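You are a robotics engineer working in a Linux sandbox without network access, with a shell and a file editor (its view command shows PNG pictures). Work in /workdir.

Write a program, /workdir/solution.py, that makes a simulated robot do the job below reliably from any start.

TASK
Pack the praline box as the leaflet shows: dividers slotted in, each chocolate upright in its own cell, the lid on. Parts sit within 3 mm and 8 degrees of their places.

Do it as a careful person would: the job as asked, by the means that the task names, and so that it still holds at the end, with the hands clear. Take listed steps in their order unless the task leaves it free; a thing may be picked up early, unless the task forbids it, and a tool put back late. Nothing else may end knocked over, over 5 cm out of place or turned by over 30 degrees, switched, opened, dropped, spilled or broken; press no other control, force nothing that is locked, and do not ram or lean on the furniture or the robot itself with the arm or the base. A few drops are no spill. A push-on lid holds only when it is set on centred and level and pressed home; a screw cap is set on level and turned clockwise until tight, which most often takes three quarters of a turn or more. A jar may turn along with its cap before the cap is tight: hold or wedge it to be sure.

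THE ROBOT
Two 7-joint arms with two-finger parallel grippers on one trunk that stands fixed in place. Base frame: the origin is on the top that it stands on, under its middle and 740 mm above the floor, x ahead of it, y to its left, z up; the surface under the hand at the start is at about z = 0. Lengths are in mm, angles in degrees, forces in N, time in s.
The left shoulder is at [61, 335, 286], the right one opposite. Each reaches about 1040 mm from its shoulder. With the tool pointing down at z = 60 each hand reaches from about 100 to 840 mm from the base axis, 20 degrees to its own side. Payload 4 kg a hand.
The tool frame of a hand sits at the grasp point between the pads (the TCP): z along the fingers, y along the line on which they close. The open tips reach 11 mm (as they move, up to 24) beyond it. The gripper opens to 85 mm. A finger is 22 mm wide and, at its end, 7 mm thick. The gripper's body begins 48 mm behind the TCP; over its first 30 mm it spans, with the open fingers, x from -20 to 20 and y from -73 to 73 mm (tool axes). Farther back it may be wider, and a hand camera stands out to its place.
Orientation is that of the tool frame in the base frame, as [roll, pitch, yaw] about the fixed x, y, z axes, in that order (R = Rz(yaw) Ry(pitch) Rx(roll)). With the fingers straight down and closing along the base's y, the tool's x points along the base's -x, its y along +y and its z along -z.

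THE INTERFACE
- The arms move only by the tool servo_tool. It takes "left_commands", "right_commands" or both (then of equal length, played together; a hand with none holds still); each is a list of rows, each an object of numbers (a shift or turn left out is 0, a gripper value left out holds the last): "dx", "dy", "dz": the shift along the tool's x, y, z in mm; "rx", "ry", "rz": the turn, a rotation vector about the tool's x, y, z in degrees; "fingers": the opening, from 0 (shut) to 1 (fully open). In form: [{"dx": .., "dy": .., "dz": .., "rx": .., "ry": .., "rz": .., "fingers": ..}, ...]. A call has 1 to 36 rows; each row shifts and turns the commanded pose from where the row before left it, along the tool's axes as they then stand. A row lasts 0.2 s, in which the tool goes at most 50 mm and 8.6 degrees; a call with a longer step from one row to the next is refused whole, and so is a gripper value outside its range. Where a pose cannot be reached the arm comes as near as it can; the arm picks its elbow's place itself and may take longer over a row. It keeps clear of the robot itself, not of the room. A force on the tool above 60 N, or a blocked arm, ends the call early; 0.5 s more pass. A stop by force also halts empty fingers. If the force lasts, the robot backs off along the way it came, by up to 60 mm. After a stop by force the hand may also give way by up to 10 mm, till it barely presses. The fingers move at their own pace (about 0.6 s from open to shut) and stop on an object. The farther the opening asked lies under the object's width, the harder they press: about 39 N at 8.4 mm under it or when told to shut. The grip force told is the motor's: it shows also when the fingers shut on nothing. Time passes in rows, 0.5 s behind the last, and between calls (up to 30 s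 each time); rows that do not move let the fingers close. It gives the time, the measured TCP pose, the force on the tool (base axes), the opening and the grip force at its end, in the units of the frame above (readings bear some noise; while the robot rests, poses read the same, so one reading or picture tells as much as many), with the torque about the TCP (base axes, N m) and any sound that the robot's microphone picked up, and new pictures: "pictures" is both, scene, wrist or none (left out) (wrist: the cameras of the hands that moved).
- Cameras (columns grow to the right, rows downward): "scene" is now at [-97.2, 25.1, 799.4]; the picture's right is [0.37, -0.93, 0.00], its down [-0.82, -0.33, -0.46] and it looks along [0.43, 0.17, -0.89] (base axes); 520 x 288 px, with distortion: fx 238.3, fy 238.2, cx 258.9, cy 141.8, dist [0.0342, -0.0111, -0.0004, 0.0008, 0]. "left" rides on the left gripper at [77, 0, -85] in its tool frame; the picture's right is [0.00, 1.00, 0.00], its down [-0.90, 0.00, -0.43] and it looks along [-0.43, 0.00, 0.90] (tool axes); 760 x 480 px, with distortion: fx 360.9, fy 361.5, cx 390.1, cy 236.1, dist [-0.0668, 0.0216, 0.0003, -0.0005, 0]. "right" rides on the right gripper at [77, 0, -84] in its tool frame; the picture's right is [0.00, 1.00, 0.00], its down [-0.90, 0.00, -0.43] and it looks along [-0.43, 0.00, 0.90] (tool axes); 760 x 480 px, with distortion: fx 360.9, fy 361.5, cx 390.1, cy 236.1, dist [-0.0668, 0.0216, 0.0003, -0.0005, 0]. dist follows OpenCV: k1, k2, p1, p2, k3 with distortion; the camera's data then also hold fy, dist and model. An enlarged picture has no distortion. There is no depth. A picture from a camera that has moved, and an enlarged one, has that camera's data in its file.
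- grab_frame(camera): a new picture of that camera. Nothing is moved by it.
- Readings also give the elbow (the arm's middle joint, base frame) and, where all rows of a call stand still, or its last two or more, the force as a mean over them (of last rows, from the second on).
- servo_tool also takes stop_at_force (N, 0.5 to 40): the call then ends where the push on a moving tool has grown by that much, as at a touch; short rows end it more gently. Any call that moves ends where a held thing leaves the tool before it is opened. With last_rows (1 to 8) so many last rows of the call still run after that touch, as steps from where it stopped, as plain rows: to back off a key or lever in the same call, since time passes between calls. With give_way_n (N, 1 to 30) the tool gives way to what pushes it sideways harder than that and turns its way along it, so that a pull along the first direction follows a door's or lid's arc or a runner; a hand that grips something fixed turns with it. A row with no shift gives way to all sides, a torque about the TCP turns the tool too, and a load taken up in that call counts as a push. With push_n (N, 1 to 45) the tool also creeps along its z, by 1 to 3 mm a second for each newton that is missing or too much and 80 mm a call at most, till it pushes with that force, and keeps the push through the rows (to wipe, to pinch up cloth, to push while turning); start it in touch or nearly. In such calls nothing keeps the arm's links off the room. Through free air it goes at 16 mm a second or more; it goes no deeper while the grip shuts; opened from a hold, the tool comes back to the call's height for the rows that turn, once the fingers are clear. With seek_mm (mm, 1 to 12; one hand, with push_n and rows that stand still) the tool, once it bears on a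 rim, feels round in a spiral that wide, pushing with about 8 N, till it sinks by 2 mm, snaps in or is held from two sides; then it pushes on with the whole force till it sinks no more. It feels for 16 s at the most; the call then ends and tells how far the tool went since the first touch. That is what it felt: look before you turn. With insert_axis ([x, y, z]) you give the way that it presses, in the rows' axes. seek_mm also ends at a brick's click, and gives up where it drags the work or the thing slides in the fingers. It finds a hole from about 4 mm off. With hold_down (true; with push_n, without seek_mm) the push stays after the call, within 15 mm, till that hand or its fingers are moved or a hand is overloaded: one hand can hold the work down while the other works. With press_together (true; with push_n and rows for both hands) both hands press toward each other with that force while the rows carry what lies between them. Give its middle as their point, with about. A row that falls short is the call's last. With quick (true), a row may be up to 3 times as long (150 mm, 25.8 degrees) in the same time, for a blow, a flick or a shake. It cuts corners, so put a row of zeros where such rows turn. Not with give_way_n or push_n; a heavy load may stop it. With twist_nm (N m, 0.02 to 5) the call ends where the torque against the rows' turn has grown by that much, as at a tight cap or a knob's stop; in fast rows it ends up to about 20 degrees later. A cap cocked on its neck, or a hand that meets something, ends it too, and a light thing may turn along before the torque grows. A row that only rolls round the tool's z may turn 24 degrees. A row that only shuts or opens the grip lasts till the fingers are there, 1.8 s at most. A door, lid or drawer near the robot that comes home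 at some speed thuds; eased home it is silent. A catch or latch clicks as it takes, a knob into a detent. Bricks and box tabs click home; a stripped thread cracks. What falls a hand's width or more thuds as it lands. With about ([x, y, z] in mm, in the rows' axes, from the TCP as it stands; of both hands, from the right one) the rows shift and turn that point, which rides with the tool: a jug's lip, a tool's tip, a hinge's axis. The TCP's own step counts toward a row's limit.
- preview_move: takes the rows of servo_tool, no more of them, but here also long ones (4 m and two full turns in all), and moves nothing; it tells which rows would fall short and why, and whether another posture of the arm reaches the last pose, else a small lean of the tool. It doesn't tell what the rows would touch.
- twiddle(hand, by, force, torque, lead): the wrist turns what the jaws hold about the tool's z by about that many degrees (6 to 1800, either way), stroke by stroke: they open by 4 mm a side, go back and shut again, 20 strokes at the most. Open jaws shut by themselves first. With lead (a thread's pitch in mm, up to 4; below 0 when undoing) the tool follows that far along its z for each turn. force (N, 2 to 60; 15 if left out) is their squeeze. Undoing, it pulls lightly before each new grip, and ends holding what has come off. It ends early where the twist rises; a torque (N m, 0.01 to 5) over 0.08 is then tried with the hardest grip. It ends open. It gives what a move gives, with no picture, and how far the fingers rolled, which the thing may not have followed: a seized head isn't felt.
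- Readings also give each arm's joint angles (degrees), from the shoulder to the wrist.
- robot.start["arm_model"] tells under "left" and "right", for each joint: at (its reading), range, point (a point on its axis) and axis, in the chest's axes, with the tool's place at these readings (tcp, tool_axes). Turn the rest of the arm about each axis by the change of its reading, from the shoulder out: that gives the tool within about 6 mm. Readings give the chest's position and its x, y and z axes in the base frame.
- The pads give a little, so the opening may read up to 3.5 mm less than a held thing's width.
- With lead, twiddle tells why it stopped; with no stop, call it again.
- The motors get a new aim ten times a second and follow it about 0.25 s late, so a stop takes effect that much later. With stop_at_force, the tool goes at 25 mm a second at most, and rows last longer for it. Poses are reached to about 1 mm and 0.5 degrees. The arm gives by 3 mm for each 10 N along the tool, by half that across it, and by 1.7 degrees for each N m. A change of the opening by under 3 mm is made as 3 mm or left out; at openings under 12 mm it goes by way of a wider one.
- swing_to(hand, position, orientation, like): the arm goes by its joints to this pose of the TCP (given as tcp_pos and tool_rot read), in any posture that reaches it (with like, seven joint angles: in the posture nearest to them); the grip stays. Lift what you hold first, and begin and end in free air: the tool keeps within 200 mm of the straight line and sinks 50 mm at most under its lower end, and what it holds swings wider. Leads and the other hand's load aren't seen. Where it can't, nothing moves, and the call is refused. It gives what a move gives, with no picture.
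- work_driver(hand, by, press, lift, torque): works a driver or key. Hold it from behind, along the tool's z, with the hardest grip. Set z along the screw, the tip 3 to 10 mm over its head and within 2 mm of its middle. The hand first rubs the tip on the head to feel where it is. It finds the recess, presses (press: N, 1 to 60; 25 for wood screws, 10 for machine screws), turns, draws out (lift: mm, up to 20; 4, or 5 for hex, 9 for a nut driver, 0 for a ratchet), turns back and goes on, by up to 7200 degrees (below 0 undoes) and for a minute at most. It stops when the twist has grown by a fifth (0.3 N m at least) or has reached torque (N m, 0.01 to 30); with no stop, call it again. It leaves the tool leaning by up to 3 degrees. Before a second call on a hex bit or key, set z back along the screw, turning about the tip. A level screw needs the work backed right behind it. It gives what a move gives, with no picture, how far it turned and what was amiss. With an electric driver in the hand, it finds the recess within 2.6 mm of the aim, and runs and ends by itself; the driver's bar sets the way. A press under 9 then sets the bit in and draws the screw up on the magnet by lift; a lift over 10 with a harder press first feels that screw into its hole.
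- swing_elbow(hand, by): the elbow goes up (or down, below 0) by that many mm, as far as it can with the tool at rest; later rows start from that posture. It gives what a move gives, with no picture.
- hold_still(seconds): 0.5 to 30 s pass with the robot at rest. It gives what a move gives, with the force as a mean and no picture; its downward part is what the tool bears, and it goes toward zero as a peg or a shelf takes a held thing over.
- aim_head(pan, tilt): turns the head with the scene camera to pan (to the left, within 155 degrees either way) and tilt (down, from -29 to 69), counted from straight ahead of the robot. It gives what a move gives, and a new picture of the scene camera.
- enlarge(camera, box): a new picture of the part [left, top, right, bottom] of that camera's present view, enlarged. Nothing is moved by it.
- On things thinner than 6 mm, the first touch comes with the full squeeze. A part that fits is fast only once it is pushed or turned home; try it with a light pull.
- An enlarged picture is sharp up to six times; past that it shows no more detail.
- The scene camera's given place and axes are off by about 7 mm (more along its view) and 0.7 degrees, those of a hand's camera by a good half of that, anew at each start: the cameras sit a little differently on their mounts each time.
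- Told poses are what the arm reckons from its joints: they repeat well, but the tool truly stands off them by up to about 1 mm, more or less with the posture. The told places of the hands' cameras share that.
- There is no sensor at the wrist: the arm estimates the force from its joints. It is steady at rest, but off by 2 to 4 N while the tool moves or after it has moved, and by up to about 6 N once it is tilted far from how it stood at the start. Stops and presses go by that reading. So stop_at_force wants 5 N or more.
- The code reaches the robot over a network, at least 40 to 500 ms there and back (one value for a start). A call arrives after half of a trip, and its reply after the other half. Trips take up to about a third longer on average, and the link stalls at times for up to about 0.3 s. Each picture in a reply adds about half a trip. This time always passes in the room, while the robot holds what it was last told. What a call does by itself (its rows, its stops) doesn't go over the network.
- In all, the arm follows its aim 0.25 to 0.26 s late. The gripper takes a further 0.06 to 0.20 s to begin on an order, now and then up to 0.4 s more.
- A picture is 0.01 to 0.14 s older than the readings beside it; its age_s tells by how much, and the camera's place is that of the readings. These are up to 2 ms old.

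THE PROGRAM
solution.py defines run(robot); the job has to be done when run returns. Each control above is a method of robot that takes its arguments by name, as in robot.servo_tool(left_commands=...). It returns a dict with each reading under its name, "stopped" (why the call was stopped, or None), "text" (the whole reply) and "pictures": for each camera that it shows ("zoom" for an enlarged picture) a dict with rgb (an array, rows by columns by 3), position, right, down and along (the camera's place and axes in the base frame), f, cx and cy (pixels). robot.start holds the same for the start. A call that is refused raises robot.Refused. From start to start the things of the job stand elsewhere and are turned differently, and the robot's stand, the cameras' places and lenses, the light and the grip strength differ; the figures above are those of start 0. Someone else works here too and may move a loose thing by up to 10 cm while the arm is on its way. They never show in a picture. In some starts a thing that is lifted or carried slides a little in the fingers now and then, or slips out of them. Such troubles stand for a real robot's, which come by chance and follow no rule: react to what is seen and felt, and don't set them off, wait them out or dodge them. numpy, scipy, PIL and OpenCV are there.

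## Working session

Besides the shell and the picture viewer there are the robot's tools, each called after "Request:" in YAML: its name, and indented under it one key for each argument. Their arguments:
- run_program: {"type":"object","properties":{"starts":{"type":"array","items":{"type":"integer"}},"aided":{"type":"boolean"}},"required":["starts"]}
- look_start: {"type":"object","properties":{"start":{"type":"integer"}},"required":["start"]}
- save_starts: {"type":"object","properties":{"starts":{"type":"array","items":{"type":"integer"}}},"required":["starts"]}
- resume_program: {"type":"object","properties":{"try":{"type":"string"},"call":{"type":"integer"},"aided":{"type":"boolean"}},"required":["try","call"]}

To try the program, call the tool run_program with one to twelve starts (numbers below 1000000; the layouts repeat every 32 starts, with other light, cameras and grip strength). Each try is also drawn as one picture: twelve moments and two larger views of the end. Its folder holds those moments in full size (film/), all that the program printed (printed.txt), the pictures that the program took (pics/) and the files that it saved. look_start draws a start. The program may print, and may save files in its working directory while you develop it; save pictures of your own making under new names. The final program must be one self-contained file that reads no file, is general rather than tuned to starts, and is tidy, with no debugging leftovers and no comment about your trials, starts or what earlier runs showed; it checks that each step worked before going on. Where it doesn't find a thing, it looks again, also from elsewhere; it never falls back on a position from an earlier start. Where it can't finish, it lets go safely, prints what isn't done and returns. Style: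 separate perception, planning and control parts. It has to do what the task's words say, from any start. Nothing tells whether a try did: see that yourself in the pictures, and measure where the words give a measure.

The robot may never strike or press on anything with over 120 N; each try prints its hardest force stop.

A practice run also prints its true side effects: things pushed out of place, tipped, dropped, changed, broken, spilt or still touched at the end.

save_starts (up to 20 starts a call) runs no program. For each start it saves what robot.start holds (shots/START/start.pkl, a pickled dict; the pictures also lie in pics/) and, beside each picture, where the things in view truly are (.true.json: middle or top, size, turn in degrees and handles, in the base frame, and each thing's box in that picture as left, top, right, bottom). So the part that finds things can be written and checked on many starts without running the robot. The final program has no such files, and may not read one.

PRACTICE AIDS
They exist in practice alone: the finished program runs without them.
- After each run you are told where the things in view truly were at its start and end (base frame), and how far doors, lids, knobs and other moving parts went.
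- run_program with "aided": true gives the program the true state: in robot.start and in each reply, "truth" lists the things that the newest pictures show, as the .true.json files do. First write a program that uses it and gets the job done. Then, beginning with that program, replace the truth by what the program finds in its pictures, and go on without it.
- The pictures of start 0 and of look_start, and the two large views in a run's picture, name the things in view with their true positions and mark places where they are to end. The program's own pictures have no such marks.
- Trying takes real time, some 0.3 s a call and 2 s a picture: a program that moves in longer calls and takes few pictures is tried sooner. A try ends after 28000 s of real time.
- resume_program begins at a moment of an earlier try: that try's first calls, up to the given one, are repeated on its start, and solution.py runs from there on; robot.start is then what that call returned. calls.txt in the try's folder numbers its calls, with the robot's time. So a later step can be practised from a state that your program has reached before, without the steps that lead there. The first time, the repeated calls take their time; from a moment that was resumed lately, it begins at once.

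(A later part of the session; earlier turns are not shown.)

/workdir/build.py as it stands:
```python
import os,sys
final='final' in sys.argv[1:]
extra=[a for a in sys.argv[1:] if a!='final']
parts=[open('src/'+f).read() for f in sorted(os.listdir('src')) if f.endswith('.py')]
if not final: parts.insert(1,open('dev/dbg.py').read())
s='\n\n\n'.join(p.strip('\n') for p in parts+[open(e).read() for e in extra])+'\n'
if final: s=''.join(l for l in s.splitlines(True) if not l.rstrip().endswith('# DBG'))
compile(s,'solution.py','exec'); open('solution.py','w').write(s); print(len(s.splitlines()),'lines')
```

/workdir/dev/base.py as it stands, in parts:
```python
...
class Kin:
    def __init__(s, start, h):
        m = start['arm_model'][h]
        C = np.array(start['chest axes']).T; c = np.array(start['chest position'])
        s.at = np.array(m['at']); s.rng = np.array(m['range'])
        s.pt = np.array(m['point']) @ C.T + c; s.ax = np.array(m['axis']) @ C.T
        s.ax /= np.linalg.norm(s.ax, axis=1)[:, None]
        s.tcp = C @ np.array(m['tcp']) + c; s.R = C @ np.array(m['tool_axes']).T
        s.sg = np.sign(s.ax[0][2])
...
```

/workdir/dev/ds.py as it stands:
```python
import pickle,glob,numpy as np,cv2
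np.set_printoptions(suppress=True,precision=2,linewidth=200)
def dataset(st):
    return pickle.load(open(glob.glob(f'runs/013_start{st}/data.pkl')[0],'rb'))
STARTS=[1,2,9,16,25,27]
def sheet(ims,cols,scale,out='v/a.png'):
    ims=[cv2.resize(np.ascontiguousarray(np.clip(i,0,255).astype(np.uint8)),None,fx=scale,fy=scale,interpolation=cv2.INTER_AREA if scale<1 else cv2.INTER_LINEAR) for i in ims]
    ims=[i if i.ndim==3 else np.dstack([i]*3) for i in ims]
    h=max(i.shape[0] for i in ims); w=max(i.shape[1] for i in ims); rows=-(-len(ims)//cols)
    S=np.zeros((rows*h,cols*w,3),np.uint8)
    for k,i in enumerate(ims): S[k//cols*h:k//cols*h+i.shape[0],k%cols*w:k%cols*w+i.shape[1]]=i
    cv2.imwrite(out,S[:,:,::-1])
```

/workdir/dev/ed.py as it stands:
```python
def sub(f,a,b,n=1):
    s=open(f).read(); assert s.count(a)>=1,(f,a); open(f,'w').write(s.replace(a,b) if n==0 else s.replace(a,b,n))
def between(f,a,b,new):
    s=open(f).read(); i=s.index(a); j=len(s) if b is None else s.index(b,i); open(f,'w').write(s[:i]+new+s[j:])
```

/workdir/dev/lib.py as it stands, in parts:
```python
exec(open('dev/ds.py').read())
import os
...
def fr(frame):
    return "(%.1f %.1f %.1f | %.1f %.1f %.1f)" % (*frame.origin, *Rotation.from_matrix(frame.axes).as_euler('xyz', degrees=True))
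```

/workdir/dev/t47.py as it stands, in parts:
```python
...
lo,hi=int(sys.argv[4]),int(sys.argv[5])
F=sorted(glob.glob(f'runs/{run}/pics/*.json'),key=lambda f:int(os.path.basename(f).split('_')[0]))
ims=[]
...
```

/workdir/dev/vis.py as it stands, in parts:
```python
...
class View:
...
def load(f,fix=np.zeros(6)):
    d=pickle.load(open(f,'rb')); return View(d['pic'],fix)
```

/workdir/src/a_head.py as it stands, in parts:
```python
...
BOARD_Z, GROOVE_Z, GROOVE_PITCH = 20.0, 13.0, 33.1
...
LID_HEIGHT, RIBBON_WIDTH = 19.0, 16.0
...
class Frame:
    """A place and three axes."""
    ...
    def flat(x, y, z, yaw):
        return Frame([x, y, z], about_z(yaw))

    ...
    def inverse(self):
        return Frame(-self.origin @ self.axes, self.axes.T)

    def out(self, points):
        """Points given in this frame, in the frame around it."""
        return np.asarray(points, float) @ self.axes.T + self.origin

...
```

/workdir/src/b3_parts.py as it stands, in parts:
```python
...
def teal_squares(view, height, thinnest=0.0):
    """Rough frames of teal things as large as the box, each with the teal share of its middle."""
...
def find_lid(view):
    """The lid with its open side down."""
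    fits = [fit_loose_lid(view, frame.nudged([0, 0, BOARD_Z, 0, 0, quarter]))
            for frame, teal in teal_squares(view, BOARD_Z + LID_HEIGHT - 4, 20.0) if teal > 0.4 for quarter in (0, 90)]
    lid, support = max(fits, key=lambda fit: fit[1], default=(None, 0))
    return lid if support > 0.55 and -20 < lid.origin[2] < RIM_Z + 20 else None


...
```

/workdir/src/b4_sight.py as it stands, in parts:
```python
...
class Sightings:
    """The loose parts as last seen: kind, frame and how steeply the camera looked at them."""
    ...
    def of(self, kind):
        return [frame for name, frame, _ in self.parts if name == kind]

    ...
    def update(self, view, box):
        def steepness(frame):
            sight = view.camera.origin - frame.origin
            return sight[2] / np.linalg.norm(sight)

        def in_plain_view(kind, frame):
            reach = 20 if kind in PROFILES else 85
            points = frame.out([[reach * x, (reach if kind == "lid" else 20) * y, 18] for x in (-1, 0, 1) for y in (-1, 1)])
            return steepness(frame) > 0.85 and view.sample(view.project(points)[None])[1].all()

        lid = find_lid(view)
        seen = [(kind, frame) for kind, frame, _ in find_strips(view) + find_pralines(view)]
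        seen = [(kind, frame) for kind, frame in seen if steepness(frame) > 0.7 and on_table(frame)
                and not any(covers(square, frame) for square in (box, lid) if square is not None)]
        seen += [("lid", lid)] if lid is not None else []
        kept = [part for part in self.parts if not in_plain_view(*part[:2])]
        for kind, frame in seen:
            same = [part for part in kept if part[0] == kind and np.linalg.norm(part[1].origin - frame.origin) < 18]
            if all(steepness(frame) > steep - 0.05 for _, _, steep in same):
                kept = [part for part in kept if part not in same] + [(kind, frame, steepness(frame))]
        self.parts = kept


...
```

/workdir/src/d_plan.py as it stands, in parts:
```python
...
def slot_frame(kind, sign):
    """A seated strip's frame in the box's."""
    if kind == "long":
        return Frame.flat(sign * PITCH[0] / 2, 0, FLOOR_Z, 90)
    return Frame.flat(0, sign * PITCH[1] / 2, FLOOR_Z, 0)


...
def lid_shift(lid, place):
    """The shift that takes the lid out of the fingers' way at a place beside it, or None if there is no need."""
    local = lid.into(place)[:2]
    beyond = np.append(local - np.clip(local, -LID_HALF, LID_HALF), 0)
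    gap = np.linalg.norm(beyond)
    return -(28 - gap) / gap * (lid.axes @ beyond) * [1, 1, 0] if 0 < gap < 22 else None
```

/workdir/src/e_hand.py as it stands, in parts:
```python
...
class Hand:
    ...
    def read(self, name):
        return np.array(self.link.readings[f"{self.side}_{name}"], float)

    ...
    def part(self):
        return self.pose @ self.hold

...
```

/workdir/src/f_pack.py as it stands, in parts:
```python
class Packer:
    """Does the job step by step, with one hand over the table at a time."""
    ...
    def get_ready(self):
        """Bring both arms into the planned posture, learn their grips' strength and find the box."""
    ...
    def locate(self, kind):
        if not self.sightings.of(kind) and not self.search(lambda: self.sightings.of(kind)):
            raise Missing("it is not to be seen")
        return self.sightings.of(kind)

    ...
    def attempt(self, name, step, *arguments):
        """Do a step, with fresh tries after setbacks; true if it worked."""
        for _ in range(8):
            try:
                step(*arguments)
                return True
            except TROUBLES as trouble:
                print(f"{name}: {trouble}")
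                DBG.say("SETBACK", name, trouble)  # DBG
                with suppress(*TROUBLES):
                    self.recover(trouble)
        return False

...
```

```bash
cd /workdir && python3 build.py && ls runs/072_start233/pics | wc -l && head -3 runs/072_start233/calls.txt && sed -n 140,300p src/d_plan.py
```

```text
2222 lines
406
1 1.3 s servo_tool
2 2.2 s servo_tool
3 8.4 s swing_to
def way_out(pose):
    """The steepest direction in which the open fingers leave what stands between them."""
    way = UP - pose.axes[2, 1] * pose.axes[:, 1]
    return way / np.linalg.norm(way)


@cache
def finger_points(opening, closed):
    """Points on the fingers and their links, and on their tips' way as they close, in the tool's frame."""
    section = [(out, max(0.0, 0.75 * (out - 7.5))) for out in np.arange(15.5, (closed - opening) / 2 - 1, -2.0)]
    section += [(0, 9), (0, 20), (8, 20), (16, 13), (16, 20), (0, 35), (18, 35)]
    return np.array([[x, side * (opening / 2 + out), TIP - back]
                     for x in np.linspace(-11, 11, 11) for out, back in section for side in (1, -1)])


class Obstacles:
    """Blocks that the fingers keep clear of: the table, the box, and parts given by kind and frame."""

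    def __init__(self, box, parts):
        self.blocks = [(Frame([0, 0, -50]), [2000, 2000, 49]), (box, [*BOX_HALF, FLOOR_Z - 1])]
        for axis, sign in product((0, 1), (1, -1)):
            normal = np.eye(3)[axis]
            half = np.append(BOX_HALF, RIM_Z) * (1 - normal) + 3.5 * normal
            self.blocks.append((box @ Frame(sign * (BOX_HALF[axis] - 3.5) * normal), half))
        for kind, frame in parts:
            half = ([STRIP_LENGTH[kind] / 2, STRIP_THICKNESS / 2, STRIP_HEIGHT - 1] if kind in STRIP_LENGTH
                    else [*LID_HALF, LID_HEIGHT - 2] if kind == "lid" else [13.5, 13.5, 23])
            self.blocks += [(frame, half)] + [(frame, BOW_REACH)] * (kind == "lid")

    def gap(self, points, radii=0.0):
        return min(np.min(np.linalg.norm(np.maximum(np.abs(frame.into(points)) - half, 0), axis=1) - radii)
                   for frame, half in self.blocks)

    def cost(self, pose, jaws):
        """The cost of going down to this pose: more for narrow gaps and low places, infinite where it cannot be."""
        if pose.axes[2, 2] > -np.cos(np.radians(52)) or self.gap(pose.out(HAND_SPHERES[:, :3]), HAND_SPHERES[:, 3]) < 0:
            return np.inf
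        points = pose.out(finger_points(*jaws))
        gap = self.gap(np.vstack([points + back * way_out(pose) for back in (0, 12, 24)]))
        return max(0.0, 1 - gap / 5) + 0.03 * max(0.0, BOARD_Z - pose.tips[2]) if gap > 0.3 else np.inf


class Transfer:
    """A way to carry a part: the arm, the tool's pose in the part's frame, and the part's goal."""

    def __init__(self, side, part, grip, goal, cost):
        self.side, self.part, self.grip, self.goal, self.cost = side, part, grip, goal, cost


class Handover:
    """One arm's transfer of a strip to a meeting, and the other's from there."""

    def __init__(self, give, take, meeting, cost):
        self.give, self.take, self.meeting, self.cost = give, take, meeting, cost


class Slide:
    """A way to move a strip with the shut fingers pressed on it: the arm, the tool's pose, and the shift."""

    def __init__(self, side, pose, shift, cost):
        self.side, self.pose, self.shift, self.cost = side, pose, shift, cost


def effort(model, pose):
    """The cost of going down to this pose; infinite where the arm cannot."""
    strain = max(model.strain(pose), model.strain(pose.raised(50)))
    return strain + model.setbacks_near(pose) if strain < 1 else np.inf


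def cheapest(options):
    return min((option for option in options if np.isfinite(option.cost)), key=lambda option: option.cost, default=None)


def plan_transfer(models, side_costs, parts, grips, goals, box, hindrance):
    """The cheapest transfer of one of the parts to one of the goals in the box's frame, or None."""
    options = []
    for grip, grip_cost in grips:
        hindered = [(hindrance(part, part @ grip), part) for part in parts]
        for side, model in models.items():
            pick, part = min(((cost + effort(model, part @ grip), part) for cost, part in hindered), key=lambda pair: pair[0])
            if np.isfinite(pick):
                options += [Transfer(side, part, grip, goal,
                                     side_costs[side] + grip_cost + pick + effort(model, box @ goal @ grip))
                            for goal in goals]
    return cheapest(options)


def hands_gap(first, second):
    """The least gap between two hands at these poses, with their fingers a little open."""
    fingers = finger_points(26, 26)[::7]
    spheres = np.vstack([HAND_SPHERES, np.c_[fingers, np.full(len(fingers), 4.0)]])
    distances = np.linalg.norm(first.out(spheres[:, :3])[:, None] - second.out(spheres[:, :3]), axis=2)
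    return np.min(distances - spheres[:, 3] - spheres[:, 3:])


def meetings(taker):
    """A strip's frames between the arms, with its top edge tilted toward the arm that is to take it."""
    return turns([Frame([x, y, 170], about_z(yaw) @ turn([-45 * taker.sign, 0, 0]))
                  for x in (330, 400) for y in (-110, 0, 110) for yaw in (0, 30, -30)])


def plan_handover(models, strip, kind, slots, box, obstacles):
    """The cheapest handover that brings a flat strip to one of the slots, or None."""
    pairs = []
    for (giver, taker), part in product((("left", "right"), ("right", "left")), turns([strip])):
        picks = [Transfer(giver, part, grip, None, cost + effort(models[giver], part @ grip)
                          + obstacles.cost(part @ grip, EDGE_JAWS)) for grip, cost in edge_grips(part)]
        drops = [Transfer(taker, None, grip, slot, cost + effort(models[taker], box @ slot @ grip))
                 for grip, cost in strip_grips(kind) for slot in slots]
        pairs += [pair for pair in product(picks, drops) if np.isfinite(pair[0].cost + pair[1].cost)]
    options = []
    for give, take in sorted(pairs, key=lambda pair: pair[0].cost + pair[1].cost):
        if hands_gap(give.grip, take.grip) > 4:
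            for meeting in meetings(models[take.side]):
                poses = [(models[transfer.side], meeting @ transfer.grip) for transfer in (give, take)]
                if all(pose.axes[2, 2] < 0 for _, pose in poses):
                    cost = give.cost + take.cost + sum(effort(model, pose) + 0.005 * abs(pose.yaw) for model, pose in poses)
                    options.append(Handover(give, take, meeting, cost))
        if len(options) > 700:
            break
    return cheapest(options)


def trouble_to_take(models, strip, kind, obstacles):
    """The least cost at which a hand gets at a strip, by its faces or by its edges."""
    grips = [(part @ grip, cost, JAWS[kind]) for part in turns([strip]) for grip, cost in strip_grips(kind)]
    grips += [(strip @ grip, cost, EDGE_JAWS) for grip, cost in edge_grips(strip)]
    costs = [(cost + obstacles.cost(pose, jaws), pose) for pose, cost, jaws in grips]
    return min((cost + effort(model, pose) for cost, pose in costs if np.isfinite(cost) for model in models.values()),
               default=np.inf)


def plan_slide(models, side_costs, strip, kind, obstacles):
    """The cheapest slide after which a hemmed-in strip is clearly easier to take, or None."""
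    before = trouble_to_take(models, strip, kind, obstacles)
    if before < 1.0 or abs(strip.axes[2, 2]) > 0.9:
        return None
    level = Frame.flat(*strip.out(STRIP_HEIGHT / 2 * UP), strip.yaw)
    body = strip.out([[x * (STRIP_LENGTH[kind] / 2 - 3), 0, z] for x in np.linspace(-1, 1, 61) for z in (4.5, 13.5)]) + 2 * UP
    presses = [(level @ tool_pose([0, aside, 2 + corner_drop(lean)], yaw, lean), 0.04 * abs(aside) + 0.03 * abs(lean))
               for aside in (0, 4, -4, 8, -8) for yaw in (0, 90, 180, 270) for lean in (0, 10, -10, 20, -20)]
    options = []
    for sign, step in product((1, -1), ([0, 14, 0], [0, 26, 0], [50, 0, 0], [72, 0, 0], [95, 0, 0])):
        shift = sign * level.axes @ step
        if obstacles.gap(np.vstack([body + share * shift for share in np.linspace(0.2, 1, 13)])) == 0:
            continue
        after = trouble_to_take(models, strip.shifted(shift), kind, obstacles)
        for pose, cost in presses if after < before - 0.4 else []:
            poses = [pose.shifted(share * shift) for share in (0, 0.5, 1)]
            cost += 2 * after + 0.004 * max(step) + max(obstacles.cost(there, (0, 0)) for there in poses)
            options += [Slide(side, pose, shift, cost + side_costs[side] + max(effort(model, there) for there in poses))
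                        for side, model in models.items() if np.isfinite(cost)]
    return cheapest(options)


def lid_shift(lid, place):
    """The shift that takes the lid out of the fingers' way at a place beside it, or None if there is no need."""
    local = lid.into(place)[:2]
    beyond = np.append(local - np.clip(local, -LID_HALF, LID_HALF), 0)
    gap = np.linalg.norm(beyond)
    return -(28 - gap) / gap * (lid.axes @ beyond) * [1, 1, 0] if 0 < gap < 22 else None
```

Request:
run_program:
  starts: [233]
  aided: true

```text
start 233: the program ran to its end; ended at 973 s after 580 calls; force stops 0; side effects: none; picture: runs/073_start233/film.png
truly, at the start (base frame, mm): long divider strip middle [206.0, 61.0, 22.0], turned -84.0 degrees; long divider strip middle [238.0, 65.0, 22.0], turned -84.0 degrees; short divider strip middle [271.0, 68.0, 22.0], turned -84.0 degrees; short divider strip middle [304.0, 72.0, 22.0], turned -84.0 degrees; ribboned lid middle [406.0, 83.0, 38.0], turned -84.0 degrees; cherry bonbon middle [239.0, -475.0, 16.0], turned -83.0 degrees; pistachio praline middle [260.0, -634.0, 16.0], turned -43.0 degrees; white truffle middle [250.0, -555.0, 16.0], turned -3.0 degrees; hazelnut praline middle [329.0, -544.0, 16.0], turned 37.0 degrees; foil bonbon middle [339.0, -624.0, 16.0], turned 77.0 degrees; hazelnut praline middle [319.0, -465.0, 16.0], turned 117.0 degrees; white truffle middle [180.0, -564.0, 16.0], turned 157.0 degrees; pistachio praline middle [191.0, -643.0, 16.0], turned -163.0 degrees; cherry bonbon middle [170.0, -484.0, 16.0], turned -123.0 degrees; praline leaflet middle [622.0, -214.0, 133.0], turned -88.0 degrees; praline tray middle [270.0, -552.0, 6.0], turned -83.0 degrees
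truly, at the end (base frame, mm): ribboned lid middle [325.0, -215.0, 52.0], turned 90.0 degrees; praline tray middle [270.0, -552.0, 6.0], turned -83.0 degrees
The box is packed.
```

```bash
cd /workdir && python3 build.py final && md5sum solution.py && grep -E "plan |touch|SETBACK|ODD|part |grip|END|NOT THERE|SHORT" runs/073_start233/log.txt | grep -n "" | sed -n 1,60p | cut -c1-170
```

```text
2107 lines
a72175f34d575917f3314099175e5d9a  solution.py
1:[29 56] plan long right 0.01 [0.   0.   9.76] 95.71 5.0 -90.0
2:[34 72]   part (238.7 65.4 13.0 | 0.0 0.0 96.1) TRUE 238 65 22 y-84 t0
3:[37 77]   grip 2.3 27.4 (-2.2 -0.4 31.9 | 180.0 -5.0 -0.1) [2.3 1.6 0.7]
4:[52 101] END long TRUE 346 -215 31 y90 t0 TRUE 325 -215 34 y-90 t0
5:[52 101] plan long right 0.13 [0.   0.   9.76] 95.71 5.0 -90.0
6:[56 109]   part (206.3 61.8 13.0 | 0.0 0.0 96.1) TRUE 206 61 22 y-84 t0
7:[60 116]   grip 2.3 27.8 (-2.3 1.0 32.0 | -179.9 -4.7 0.1) [2.  0.5 1.2]
8:[74 138] END long TRUE 303 -216 31 y90 t0 TRUE 325 -216 34 y-90 t0
9:[74 138] plan short right 0.1 [0.  0.  8.8] -84.24 0.0 0.0
10:[78 146]   part (271.9 69.3 13.0 | 0.0 0.0 -84.0) TRUE 272 68 22 y-84 t0
11:[81 151]   grip 2.3 28.0 (0.3 -0.1 31.1 | 180.0 -0.1 -0.2) [2.2 0.4 1.4]
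12:[95 171] END short TRUE 326 -192 31 y0 t0 TRUE 326 -216 34 y-90 t0
13:[95 171] plan short right 0.11 [0.   0.   9.76] -84.29 -5.0 0.0
14:[99 178]   part (305.0 73.9 13.0 | 0.0 0.0 -84.0) TRUE 304 72 22 y-84 t0
15:[102 183]   grip 2.3 28.2 (2.3 -0.3 32.1 | 180.0 4.9 0.1) [1.8 0.6 0.5]
16:[116 204] END short TRUE 326 -240 31 y0 t0 TRUE 326 -216 34 y-90 t0
17:[116 204] plan foil right 0.34 [0.   0.   7.96] 30.0 5.0 155.0
18:[120 215]   part (339.6 -623.4 4.0 | 0.0 0.0 30.0) TRUE 339 -624 16 y77 t0
19:[123 220]   grip 26.1 13.9 (-1.1 -1.0 31.5 | -180.0 -5.0 0.0) [ 2.4  0.6 -0.1]
20:[130 232] plan hazelnut right 0.32 [0. 0. 7.] -120.0 0.0 42.0
21:[134 242]   part (329.3 -543.3 4.0 | 0.0 0.0 -120.0) TRUE 329 -544 16 y37 t0
22:[137 246]   grip 28.1 19.3 (0.6 0.0 30.1 | 179.9 0.0 0.1) [1.9 1.8 0.1]
23:[144 261] plan hazelnut right 0.35 [0.   0.   7.96] -30.0 -5.0 42.0
24:[148 268]   part (318.1 -463.9 4.0 | 0.0 0.0 -30.0) TRUE 319 -465 16 y117 t0
25:[151 273]   grip 28.1 19.5 (2.0 0.2 31.2 | 180.0 4.9 0.0) [1.4 0.7 2. ]
26:[158 285] plan pistachio right 0.27 [0. 0. 7.] -120.0 0.0 0.0
27:[163 296]   part (260.6 -632.7 4.0 | 0.0 0.0 -120.0) TRUE 260 -634 16 y-43 t0
28:[166 301]   grip 27.7 19.2 (-0.3 0.6 30.4 | -179.8 0.1 0.0) [ 1.6 -0.1 -0.3]
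29:[173 315] plan pistachio right 0.41 [0.   0.   8.91] 0.0 -10.0 25.0
30:[178 323]   part (190.0 -642.6 4.0 | 0.0 0.0 0.0) TRUE 191 -643 16 y-163 t0
31:[181 328]   grip 27.7 17.9 (4.2 0.1 31.3 | 180.0 10.3 -0.1) [2.2 1.5 0.4]
32:[196 357] plan white right 0.34 [0.   0.   7.96] -93.02 -5.0 0.0
33:[201 367]   part (249.5 -553.6 4.0 | 0.0 0.0 -92.4) TRUE 250 -555 16 y-3 t0
34:[204 373]   grip 26.5 12.8 (1.2 0.8 31.1 | 179.9 5.2 41.9) [2.4 1.5 0.3]
35:[282 509] plan white right 0.48 [0.   0.   9.85] -112.21 -15.0 0.0
36:[289 523]   part (180.4 -562.3 4.0 | 0.0 0.0 -112.6) TRUE 180 -564 16 y157 t0
37:[292 529]   grip 26.5 13.5 (4.7 3.7 32.3 | 179.8 15.0 42.0) [ 2.7  0.4 -0.1]
38:[301 544] plan cherry right 0.53 [0.   0.   8.91] -30.0 -10.0 42.0
39:[305 552]   part (238.7 -474.6 4.0 | 0.0 0.0 -30.0) TRUE 239 -475 16 y-83 t0
40:[308 557]   grip 26.9 13.7 (3.3 -0.6 32.5 | 180.0 10.1 0.1) [ 0.4  1.  -0.9]
41:[315 569] plan cherry right 0.58 [ 0.    0.   10.76] -60.0 -20.0 42.0
42:[319 577]   part (170.0 -482.8 4.0 | 0.0 0.0 -60.0) TRUE 170 -484 16 y-123 t0
43:[322 583]   grip 26.9 14.5 (6.4 -0.1 32.3 | -179.9 20.1 0.0) [ 3.8  0.7 -0.6]
44:[557 928] plan lid left 0.02 [ 0.    0.   22.46] 6.04 5.0 180.0
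45:[561 938]   part (405.5 83.3 20.4 | 0.0 0.0 5.9) TRUE 407 83 38 y-84 t0
46:[564 943]   grip 16.0 34.3 (0.0 -2.0 45.6 | -179.8 -5.0 90.1) [ 0.1 -0.4  1.1]
47:[577 963] END lid (-0.3 -0.3 0.1 | 0.0 0.0 -0.2) 1.0 TRUE 325 -215 52 y90 t0 TRUE 325 -215 34 y-90 t0
```

```bash
cd /workdir && awk -F'[][ ]' '$2>=204 && $2<=282' runs/073_start233/log.txt | cut -c1-150 | head -40; cat > dev/t56.py <<'EOF'
import sys,glob,json,os
exec(open('dev/ds.py').read())
run,lo,hi=sys.argv[1],int(sys.argv[2]),int(sys.argv[3]); zmax=float(sys.argv[4]) if len(sys.argv)>4 else 1e9
F=sorted(glob.glob(f'runs/{run}/pics/*.json'),key=lambda f:int(os.path.basename(f).split('_')[0]))
ims=[];out=[]
for f in F:
    n=int(os.path.basename(f).split('_')[0]); j=json.load(open(f))
    if not lo<=n<=hi or 'scene' in f or j['position'][2]>zmax: continue
    im=np.ascontiguousarray(cv2.imread(f[:-5]+'.png')[:,:,::-1]); cv2.putText(im,os.path.basename(f)[:5],(4,40),0,1.4,(255,0,0),3); ims.append(im); out.append((n,[int(x) for x in j['position']]))
print(out)
if len(ims)<=20: sheet(ims,4,0.46,'v/a.png')
EOF
python3 dev/t56.py 072_start233 60 330
```

```text
[204 373]   grip 26.5 12.8 (1.2 0.8 31.1 | 179.9 5.2 41.9) [2.4 1.5 0.3]
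[206 376]   box (0.3 0.4 0.0 | 0.0 0.0 0.0) 0.94 0.88 TRUE 326 -215 34 y-90 t0
[206 376]   over 26.5 13.0 (369.7 -166.1 64.7 | 0.1 0.1 0.1) TRUE 371 -165 76 y90 t0
[207 380]   down (-0.2 -0.3 12.6 | 0.2 0.1 -0.2) 26.5 [3.2 0.7 0.2]
[210 385] lag right [1.95 0.33] []
[212 386]   box (-0.3 -0.4 0.0 | 0.0 0.0 -0.1) 1.0 0.96 TRUE 326 -215 34 y-90 t0
[212 386] CELL white [1. 1.] [1.97 0.04] -4.21 0.85 white right 90.0 14.0 TRUE [ 1.6 -0.4  0. ] t0 y-4
[232 428] lag left [2.2  0.49] []
[235 435] lag left [2.22 0.53] []
[247 453] lag left [1.66 0.34] []
[250 459] lag left [1.72 0.25] []
[256 466] lag left [1.88 0.45] []
[259 471] lag left [1.99 0.41] []
[278 503] lag right [1.66 0.37] []
[282 509] plan white right 0.48 [0.   0.   9.85] -112.21 -15.0 0.0
[(61, [429, 490, 303]), (63, [170, 690, 302]), (68, [299, 691, 303]), (72, [429, 691, 303]), (80, [173, -89, 300]), (83, [302, -89, 302]), (86, [329, -222, 223]), (88, [362, -133, 310]), (90, [391, -314, 306]), (93, [367, -189, 217]), (95, [263, -102, 299]), (97, [324, -210, 224]), (100, [326, -249, 235]), (104, [205, 125, 190]), (112, [338, -267, 188]), (116, [347, -283, 167]), (123, [241, -214, 225]), (125, [453, -213, 224]), (127, [325, -250, 236]), (130, [238, 130, 190]), (137, [311, -269, 186]), (140, [301, -283, 167]), (147, [198, -213, 224]), (149, [408, -214, 224]), (151, [377, -213, 232]), (153, [285, -11, 184]), (160, [390, -199, 179]), (163, [402, -190, 160]), (170, [326, -85, 224]), (172, [326, -294, 224]), (174, [394, -213, 227]), (177, [318, -17, 178]), (183, [312, 83, 358]), (185, [391, -189, 431]), (188, [221, -189, 431]), (191, [395, -215, 226]), (193, [297, 158, 177]), (200, [312, 84, 358]), (205, [320, -216, 225]), (207, [412, -244, 310]), (209, [222, -253, 310]), (211, [329, -220, 224]), (213, [379, -117, 310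]), (215, [330, -212, 224]), (218, [360, -213, 237]), (221, [298, 139, 192]), (228, [312, 60, 360]), (230, [376, -214, 233]), (233, [314, -3, 186]), (239, [312, 63, 360]), (241, [421, -215, 213]), (243, [316, -28, 164]), (250, [311, 59, 361]), (254, [436, -214, 202]), (256, [293, 182, 154]), (259, [312, 83, 359]), (261, [438, -215, 202]), (263, [295, 181, 155]), (269, [311, 88, 359]), (271, [437, -215, 203]), (274, [320, -35, 155]), (280, [312, 79, 359]), (286, [408, -214, 222]), (288, [296, 166, 172]), (294, [407, -229, 168]), (297, [418, -239, 148]), (307, [326, -131, 225]), (310, [325, -341, 225]), (317, [291, -198, 236]), (319, [401, -590, 181]), (324, [264, -186, 185]), (330, [326, -214, 221])]
```

```bash
cd /workdir && python3 - <<'EOF'
exec(open('dev/ds.py').read())
ims=[]
for n in (153,177,183,193,200,221,233,256,288):
    f=glob.glob(f'runs/072_start233/pics/{n}_*.png')[0]
    im=np.ascontiguousarray(cv2.imread(f)[:,:,::-1]); cv2.putText(im,f.split('/')[-1][:5],(4,40),0,1.4,(255,0,0),3); ims.append(im)
sheet(ims,3,0.62,'v/a.png')
EOF
sed -n 174,200p runs/072_start233/calls.txt | tr '\n' ';'
```

```text
174 310.5 s servo_tool;175 310.6 s grab_frame;176 312.7 s servo_tool;177 312.9 s grab_frame;178 314.4 s servo_tool;179 314.5 s grab_frame;180 316.2 s servo_tool;181 316.3 s grab_frame;182 318.7 s servo_tool;183 318.8 s grab_frame;184 321.0 s swing_elbow;185 322.7 s servo_tool;186 322.9 s grab_frame;187 326.4 s servo_tool;188 326.6 s grab_frame;189 328.1 s servo_tool;190 329.9 s servo_tool;191 330.9 s servo_tool;192 332.0 s servo_tool;193 333.2 s swing_elbow;194 338.3 s servo_tool;195 338.4 s grab_frame;196 342.9 s servo_tool;197 343.0 s grab_frame;198 347.1 s servo_tool;199 347.3 s grab_frame;200 348.8 s servo_tool;
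```

View /workdir/v/a.png

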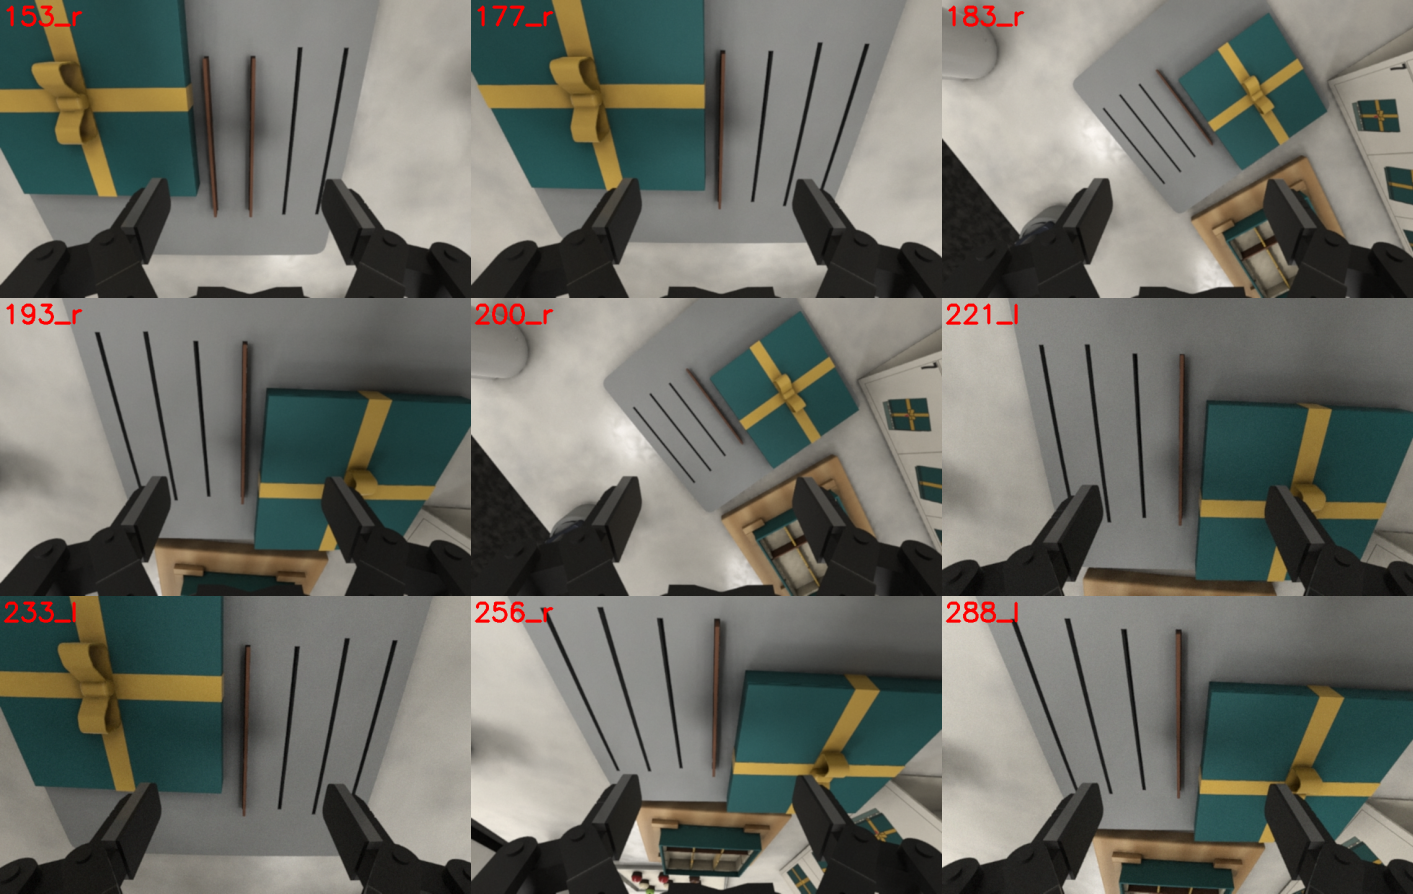

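```bash
cd /workdir && cat > dev/t57.py <<'EOF'
exec(open('dev/lib.py').read())
import json
M=pickle.load(open('runs/073_start233/meta.pkl','rb'))
cal={m['side']:(m['mount'],m['gains']) for m in M}
def pview(run,f):
    j=json.load(open(f)); side='left' if 'left' in f else 'right'
    cam=Frame(j['position'],Rotation.from_matrix(np.array([j['right'],j['down'],j['along']]).T).as_matrix())
    m=next(m for m in M if m['side']==side); p=m['pic']
    rel=Frame(p['position'],Rotation.from_matrix(np.array([p['right'],p['down'],p['along']]).T).as_matrix()).inverse()@Frame(*m['tool'])
    return View({**j,'rgb':cv2.imread(f[:-5]+'.png')[:,:,::-1]},cam@rel,85,*cal[side])
S=Sightings(); box=Frame.flat(325,-215,0,0)
F=sorted(glob.glob('runs/072_start233/pics/*t.json'),key=lambda f:int(os.path.basename(f).split('_')[0]))
for f in F:
    n=int(os.path.basename(f).split('_')[0]); z=json.load(open(f))['position'][2]
    if 0<n<285 and z>350:
        v=pview('',f); lid=find_lid(v); S.update(v,box)
        print(n,int(z),lid and fr(lid),'|',[fr(l) for l in S.of('lid')],[lid_shift(l,np.array([305,73,13.])) for l in S.of('lid')], [(fr(a),round(float(b),2)) for a,b in teal_squares(v, BOARD_Z + LID_HEIGHT - 4, 20.0)] if lid is None else '')
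EOF
python3 dev/t57.py | cut -c1-260
```

```text
11 431 (406.5 84.6 18.0 | 0.0 0.0 6.1) | ['(406.5 84.6 18.0 | 0.0 0.0 6.1)'] [None] 
14 431 None | ['(406.5 84.6 18.0 | 0.0 0.0 6.1)'] [None] []
17 432 None | ['(406.5 84.6 18.0 | 0.0 0.0 6.1)'] [None] []
22 432 None | ['(406.5 84.6 18.0 | 0.0 0.0 6.1)'] [None] []
27 432 (405.6 83.5 20.9 | 0.0 0.0 6.0) | ['(405.6 83.5 20.9 | 0.0 0.0 6.0)'] [None] 
30 433 None | ['(405.6 83.5 20.9 | 0.0 0.0 6.0)'] [None] []
34 433 None | ['(405.6 83.5 20.9 | 0.0 0.0 6.0)'] [None] []
37 433 None | ['(405.6 83.5 20.9 | 0.0 0.0 6.0)'] [None] []
183 358 (400.0 37.1 19.9 | 0.0 0.0 5.1) | ['(405.6 83.5 20.9 | 0.0 0.0 6.0)', '(400.0 37.1 19.9 | 0.0 0.0 5.1)'] [None, array([12.51,  1.11, -0.  ])] 
185 431 (400.1 37.7 18.4 | 0.0 0.0 5.0) | ['(405.6 83.5 20.9 | 0.0 0.0 6.0)', '(400.1 37.7 18.4 | 0.0 0.0 5.0)'] [None, array([12.33,  1.08, -0.  ])] 
188 431 None | ['(405.6 83.5 20.9 | 0.0 0.0 6.0)', '(400.1 37.7 18.4 | 0.0 0.0 5.0)'] [None, array([12.33,  1.08, -0.  ])] []
200 358 (402.1 36.9 19.9 | 0.0 0.0 5.1) | ['(405.6 83.5 20.9 | 0.0 0.0 6.0)', '(402.1 36.9 19.9 | 0.0 0.0 5.1)'] [None, array([10.45,  0.92, -0.  ])] 
228 360 (400.8 36.9 19.9 | 0.0 0.0 4.9) | ['(405.6 83.5 20.9 | 0.0 0.0 6.0)', '(400.8 36.9 19.9 | 0.0 0.0 4.9)'] [None, array([11.59,  1.  , -0.  ])] 
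239 360 (401.2 36.8 19.7 | 0.0 0.0 4.7) | ['(405.6 83.5 20.9 | 0.0 0.0 6.0)', '(401.2 36.8 19.7 | 0.0 0.0 4.7)'] [None, array([11.04,  0.91, -0.  ])] 
250 361 (401.5 36.8 20.2 | 0.0 0.0 4.6) | ['(405.6 83.5 20.9 | 0.0 0.0 6.0)', '(401.5 36.8 20.2 | 0.0 0.0 4.6)'] [None, array([10.69,  0.87, -0.  ])] 
259 359 (403.2 36.8 19.8 | 0.0 0.0 4.9) | ['(405.6 83.5 20.9 | 0.0 0.0 6.0)', '(403.2 36.8 19.8 | 0.0 0.0 4.9)'] [None, array([ 9.26,  0.79, -0.  ])] 
269 359 (403.6 37.0 19.7 | 0.0 0.0 4.7) | ['(405.6 83.5 20.9 | 0.0 0.0 6.0)', '(403.6 37.0 19.7 | 0.0 0.0 4.7)'] [None, array([ 8.62,  0.71, -0.  ])] 
280 359 (404.3 36.9 20.1 | 0.0 0.0 4.7) | ['(405.6 83.5 20.9 | 0.0 0.0 6.0)', '(404.3 36.9 20.1 | 0.0 0.0 4.7)'] [None, array([ 7.98,  0.65, -0.  ])] 
```

```bash
cd /workdir && cp -r src dev/src_v7 && python3 - <<'EOF'
exec(open('dev/ed.py').read())
sub('src/b4_sight.py','''        seen += [("lid", lid)] if lid is not None else []
        kept = [part for part in self.parts if not in_plain_view(*part[:2])]
''','''        kept = [part for part in self.parts if not in_plain_view(*part[:2])]
        if lid is not None:
            kept = [part for part in kept if part[0] != "lid"] + [("lid", lid, steepness(lid))]
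''')
EOF
python3 dev/t57.py | cut -c1-150 | tail -4; python3 dev/t56.py 072_start231 30 330 | cut -c1-3000
```

```text
250 361 (401.5 36.8 20.2 | 0.0 0.0 4.6) | ['(401.5 36.8 20.2 | 0.0 0.0 4.6)'] [array([10.69,  0.87, -0.  ])] 
259 359 (403.2 36.8 19.8 | 0.0 0.0 4.9) | ['(403.2 36.8 19.8 | 0.0 0.0 4.9)'] [array([ 9.26,  0.79, -0.  ])] 
269 359 (403.6 37.0 19.7 | 0.0 0.0 4.7) | ['(403.6 37.0 19.7 | 0.0 0.0 4.7)'] [array([ 8.62,  0.71, -0.  ])] 
280 359 (404.3 36.9 20.1 | 0.0 0.0 4.7) | ['(404.3 36.9 20.1 | 0.0 0.0 4.7)'] [array([ 7.98,  0.65, -0.  ])] 
[(32, [220, 189, 433]), (39, [328, -17, 224]), (41, [314, 77, 309]), (44, [400, -91, 309]), (46, [335, 10, 222]), (48, [212, -4, 309]), (53, [316, -10, 225]), (57, [323, 21, 235]), (60, [197, 391, 189]), (68, [334, 40, 188]), (72, [345, 53, 169]), (80, [240, -14, 224]), (82, [450, -14, 223]), (84, [323, 97, 202]), (88, [183, 173, 154]), (99, [143, 12, 359]), (101, [196, -13, 224]), (103, [406, -13, 224]), (106, [135, -3, 254]), (108, [244, -3, 235]), (110, [189, 92, 235]), (112, [79, 91, 235]), (115, [24, -3, 235]), (117, [79, -99, 234]), (121, [189, -98, 235]), (126, [320, -18, 225]), (130, [415, -28, 310]), (132, [231, -73, 310]), (134, [330, -18, 225]), (136, [357, 91, 310]), (138, [328, -11, 225]), (148, [83, 8, 361]), (151, [197, -15, 226]), (154, [407, -15, 227]), (156, [134, -3, 254]), (158, [245, -3, 235]), (161, [189, 91, 235]), (163, [80, 91, 236]), (165, [25, -3, 236]), (167, [80, -99, 235]), (170, [190, -98, 235]), (183, [71, 35, 359]), (185, [197, -16, 224]), (187, [407, -16, 225]), (190, [136, -4, 254]), (192, [246, -4, 235]), (194, [190, 91, 234]), (196, [79, 91, 234]), (199, [24, -3, 235]), (202, [78, -99, 235]), (208, [190, -98, 234]), (221, [82, 41, 359]), (223, [196, -15, 225]), (227, [407, -13, 224]),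 (229, [91, 31, 254]), (231, [202, 32, 234]), (233, [146, 127, 234]), (235, [36, 127, 234]), (238, [36, -63, 234]), (240, [146, -63, 234]), (257, [78, 43, 359]), (259, [196, -14, 224]), (261, [407, -13, 225]), (263, [91, 32, 254]), (265, [201, 32, 234]), (267, [146, 128, 234]), (269, [36, 128, 234]), (273, [36, -63, 234]), (275, [146, -63, 234]), (287, [27, 118, 359]), (289, [195, -16, 224]), (291, [405, -14, 224]), (293, [38, 110, 254]), (295, [148, 110, 234]), (297, [92, 206, 234]), (300, [-16, 205, 234]), (302, [-71, 110, 234]), (304, [93, 15, 235]), (317, [20, 127, 359]), (319, [196, -14, 224]), (321, [405, -14, 224]), (323, [29, 120, 253]), (327, [140, 120, 233]), (329, [83, 216, 235])]
```

```bash
cd /workdir && python3 - <<'EOF'
exec(open('dev/ds.py').read())
ims=[]
for n in (88,99,106,156,190,229,263,293,323):
    f=glob.glob(f'runs/072_start231/pics/{n:03d}_*.png')[0]
    im=np.ascontiguousarray(cv2.imread(f)[:,:,::-1]); cv2.putText(im,f.split('/')[-1][:5],(4,40),0,1.4,(255,0,0),3); ims.append(im)
sheet(ims,3,0.62,'v/a.png')
EOF
```

```text
(no output)
```

View /workdir/v/a.png

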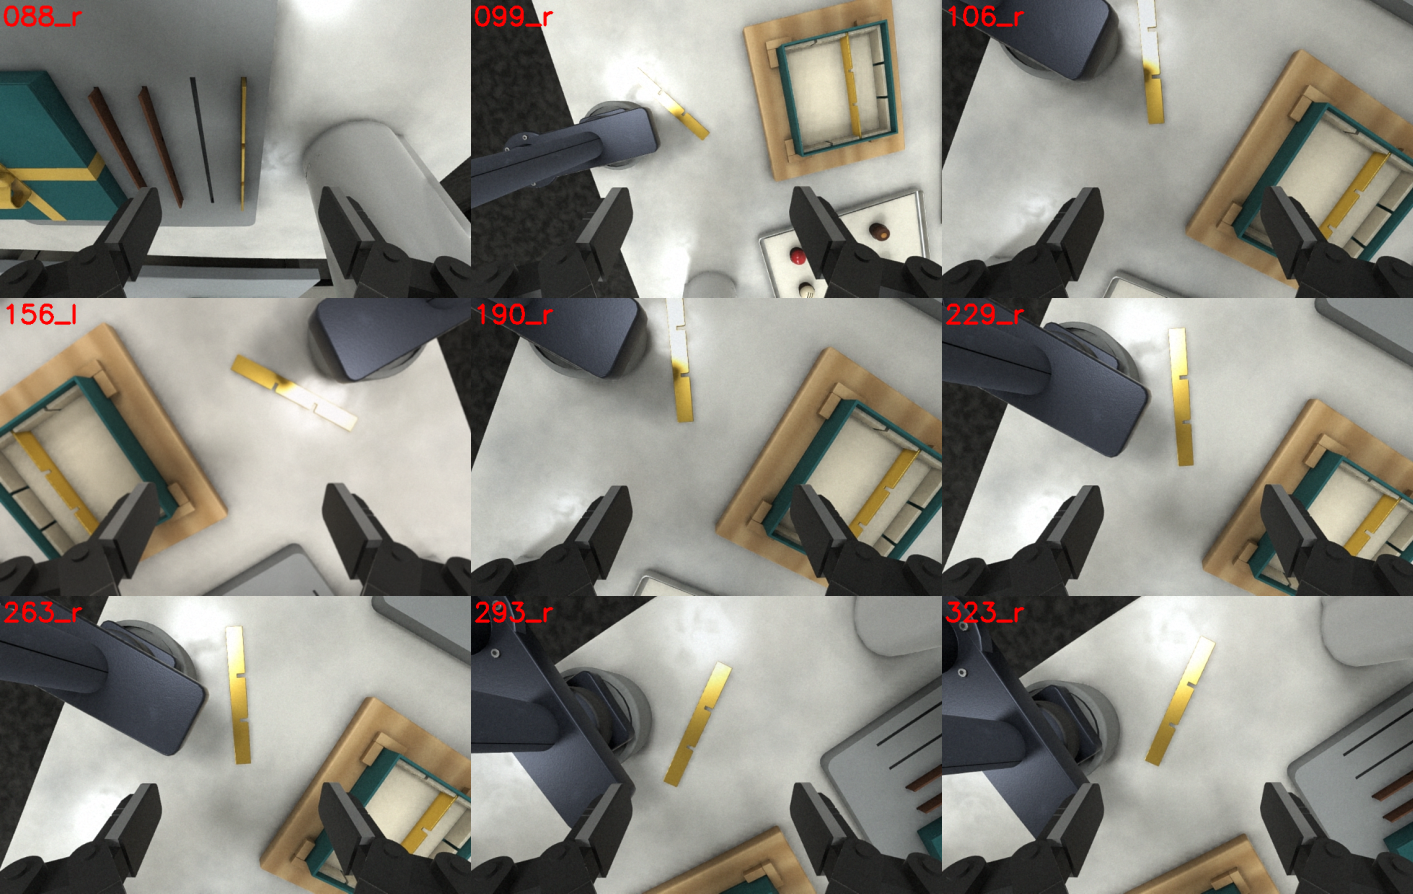

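```bash
cd /workdir && python3 - <<'EOF'
exec(open('dev/ed.py').read())
sub('src/f_pack.py','''        for _ in range(8):
            try:
                step(*arguments)''','''        for _ in range(14):
            try:
                step(*arguments)''')
EOF
cat > dev/x26.py <<'EOF'
BASE = {'chest position': [0.0, -0.0, 285.8], 'chest axes': [[1.0, -0.0002, 0.0], [0.0002, 1.0, 0.0], [0.0, 0.0, 1.0]], 'arm_model': {'left': {'point': [[60.0, 330.0, -128.3]]}, 'right': {'point': [[60.0, -330.0, -128.3]]}}}


def run(robot):
    robot.start.update(BASE)
    p = Packer(robot)
    p.get_ready()
    p.locate("short")
    p.sightings.parts = [("lid", Frame.flat(405.6, 83.5, 20, 6), 0.98)] + [part for part in p.sightings.parts if part[0] != "lid"]
    p.seated = [("long", slot_frame("long", 1)), ("long", slot_frame("long", -1)), ("short", slot_frame("short", 1))]
    print(p.attempt("short", p.place_strip, "short", -1))
EOF
python3 build.py dev/x26.py; sed -n 150,176p runs/072_start233/calls.txt | tr '\n' ';'
```

```text
2236 lines
150 263.0 s servo_tool;151 264.1 s servo_tool;152 265.1 s servo_tool;153 270.2 s servo_tool;154 270.3 s grab_frame;155 273.4 s servo_tool;156 273.5 s grab_frame;157 276.3 s servo_tool;158 276.4 s grab_frame;159 280.0 s servo_tool;160 281.2 s servo_tool;161 281.4 s grab_frame;162 284.9 s servo_tool;163 285.1 s grab_frame;164 286.4 s servo_tool;165 288.3 s servo_tool;166 289.3 s servo_tool;167 290.5 s servo_tool;168 292.8 s servo_tool;169 292.9 s grab_frame;170 299.2 s servo_tool;171 300.1 s swing_elbow;172 308.0 s servo_tool;173 308.1 s grab_frame;174 310.5 s servo_tool;175 310.6 s grab_frame;176 312.7 s servo_tool;
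```

```bash
cd /workdir && sed -n 136,150p runs/072_start233/calls.txt | tr '\n' ';'
```

```text
136 242.4 s grab_frame;137 243.3 s servo_tool;138 246.5 s servo_tool;139 247.5 s servo_tool;140 248.4 s servo_tool;141 250.4 s servo_tool;142 250.5 s grab_frame;143 253.0 s servo_tool;144 253.2 s grab_frame;145 255.8 s servo_tool;146 256.0 s grab_frame;147 259.7 s servo_tool;148 259.9 s grab_frame;149 261.4 s servo_tool;150 263.0 s servo_tool;
```

Request:
resume_program:
  try: "072_start233"
  call: 148
  aided: true

```text
start 233: the program crashed; ended at 416 s after 91 calls; force stops 0; side effects: none; picture: runs/074_start233/film.png
truly, at the start (base frame, mm): long divider strip middle [206.0, 61.0, 22.0], turned -84.0 degrees; long divider strip middle [238.0, 65.0, 22.0], turned -84.0 degrees; short divider strip middle [271.0, 68.0, 22.0], turned -84.0 degrees; short divider strip middle [304.0, 72.0, 22.0], turned -84.0 degrees; ribboned lid middle [406.0, 83.0, 38.0], turned -84.0 degrees; cherry bonbon middle [239.0, -475.0, 16.0], turned -83.0 degrees; pistachio praline middle [260.0, -634.0, 16.0], turned -43.0 degrees; white truffle middle [250.0, -555.0, 16.0], turned -3.0 degrees; hazelnut praline middle [329.0, -544.0, 16.0], turned 37.0 degrees; foil bonbon middle [339.0, -624.0, 16.0], turned 77.0 degrees; hazelnut praline middle [319.0, -465.0, 16.0], turned 117.0 degrees; white truffle middle [180.0, -564.0, 16.0], turned 157.0 degrees; pistachio praline middle [191.0, -643.0, 16.0], turned -163.0 degrees; cherry bonbon middle [170.0, -484.0, 16.0], turned -123.0 degrees; praline leaflet middle [622.0, -214.0, 133.0], turned -88.0 degrees; praline tray middle [270.0, -552.0, 6.0], turned -83.0 degrees
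truly, at the end (base frame, mm): long divider strip middle [348.0, -215.0, 31.0], turned 90.0 degrees; long divider strip middle [303.0, -215.0, 31.0], turned 90.0 degrees; short divider strip middle [326.0, -192.0, 31.0], turned 0.0 degrees; short divider strip middle [304.0, 72.0, 22.0], turned -84.0 degrees; ribboned lid middle [397.0, 38.0, 38.0], turned -84.0 degrees; cherry bonbon middle [239.0, -475.0, 16.0], turned -83.0 degrees; pistachio praline middle [260.0, -634.0, 16.0], turned -43.0 degrees; white truffle middle [250.0, -555.0, 16.0], turned -3.0 degrees; hazelnut praline middle [329.0, -544.0, 16.0], turned 37.0 degrees; foil bonbon middle [339.0, -624.0, 16.0], turned 77.0 degrees; hazelnut praline middle [319.0, -465.0, 16.0], turned 117.0 degrees; white truffle middle [180.0, -564.0, 16.0], turned 157.0 degrees; pistachio praline middle [191.0, -643.0, 16.0], turned -163.0 degrees; praline tray middle [270.0, -552.0, 6.0], turned -83.0 degrees; fountain column middle [215.0, 985.0, 105.0], turned -90.0 degrees; fountain parts board middle [120.0, 940.0, 10.0], turned -90.0 degrees
Traceback (most recent call last):
  File "solution.py", line 2233, in run
    p.locate("short")
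    ~~~~~~~~^^^^^^^^^
  File "solution.py", line 1719, in locate
    raise Missing("it is not to be seen")
<run_path>.Missing: it is not to be seen
```

```bash
cd /workdir && python3 build.py final && cp solution.py dev/final_v4.py && md5sum solution.py && grep -E "plan |touch|SETBACK|ODD|part |grip|END|NOT THERE|SHORT" runs/074_start233/log.txt | cut -c1-170
```

```text
2108 lines
f784eb91d54260e431769939eeb466c6  solution.py
```

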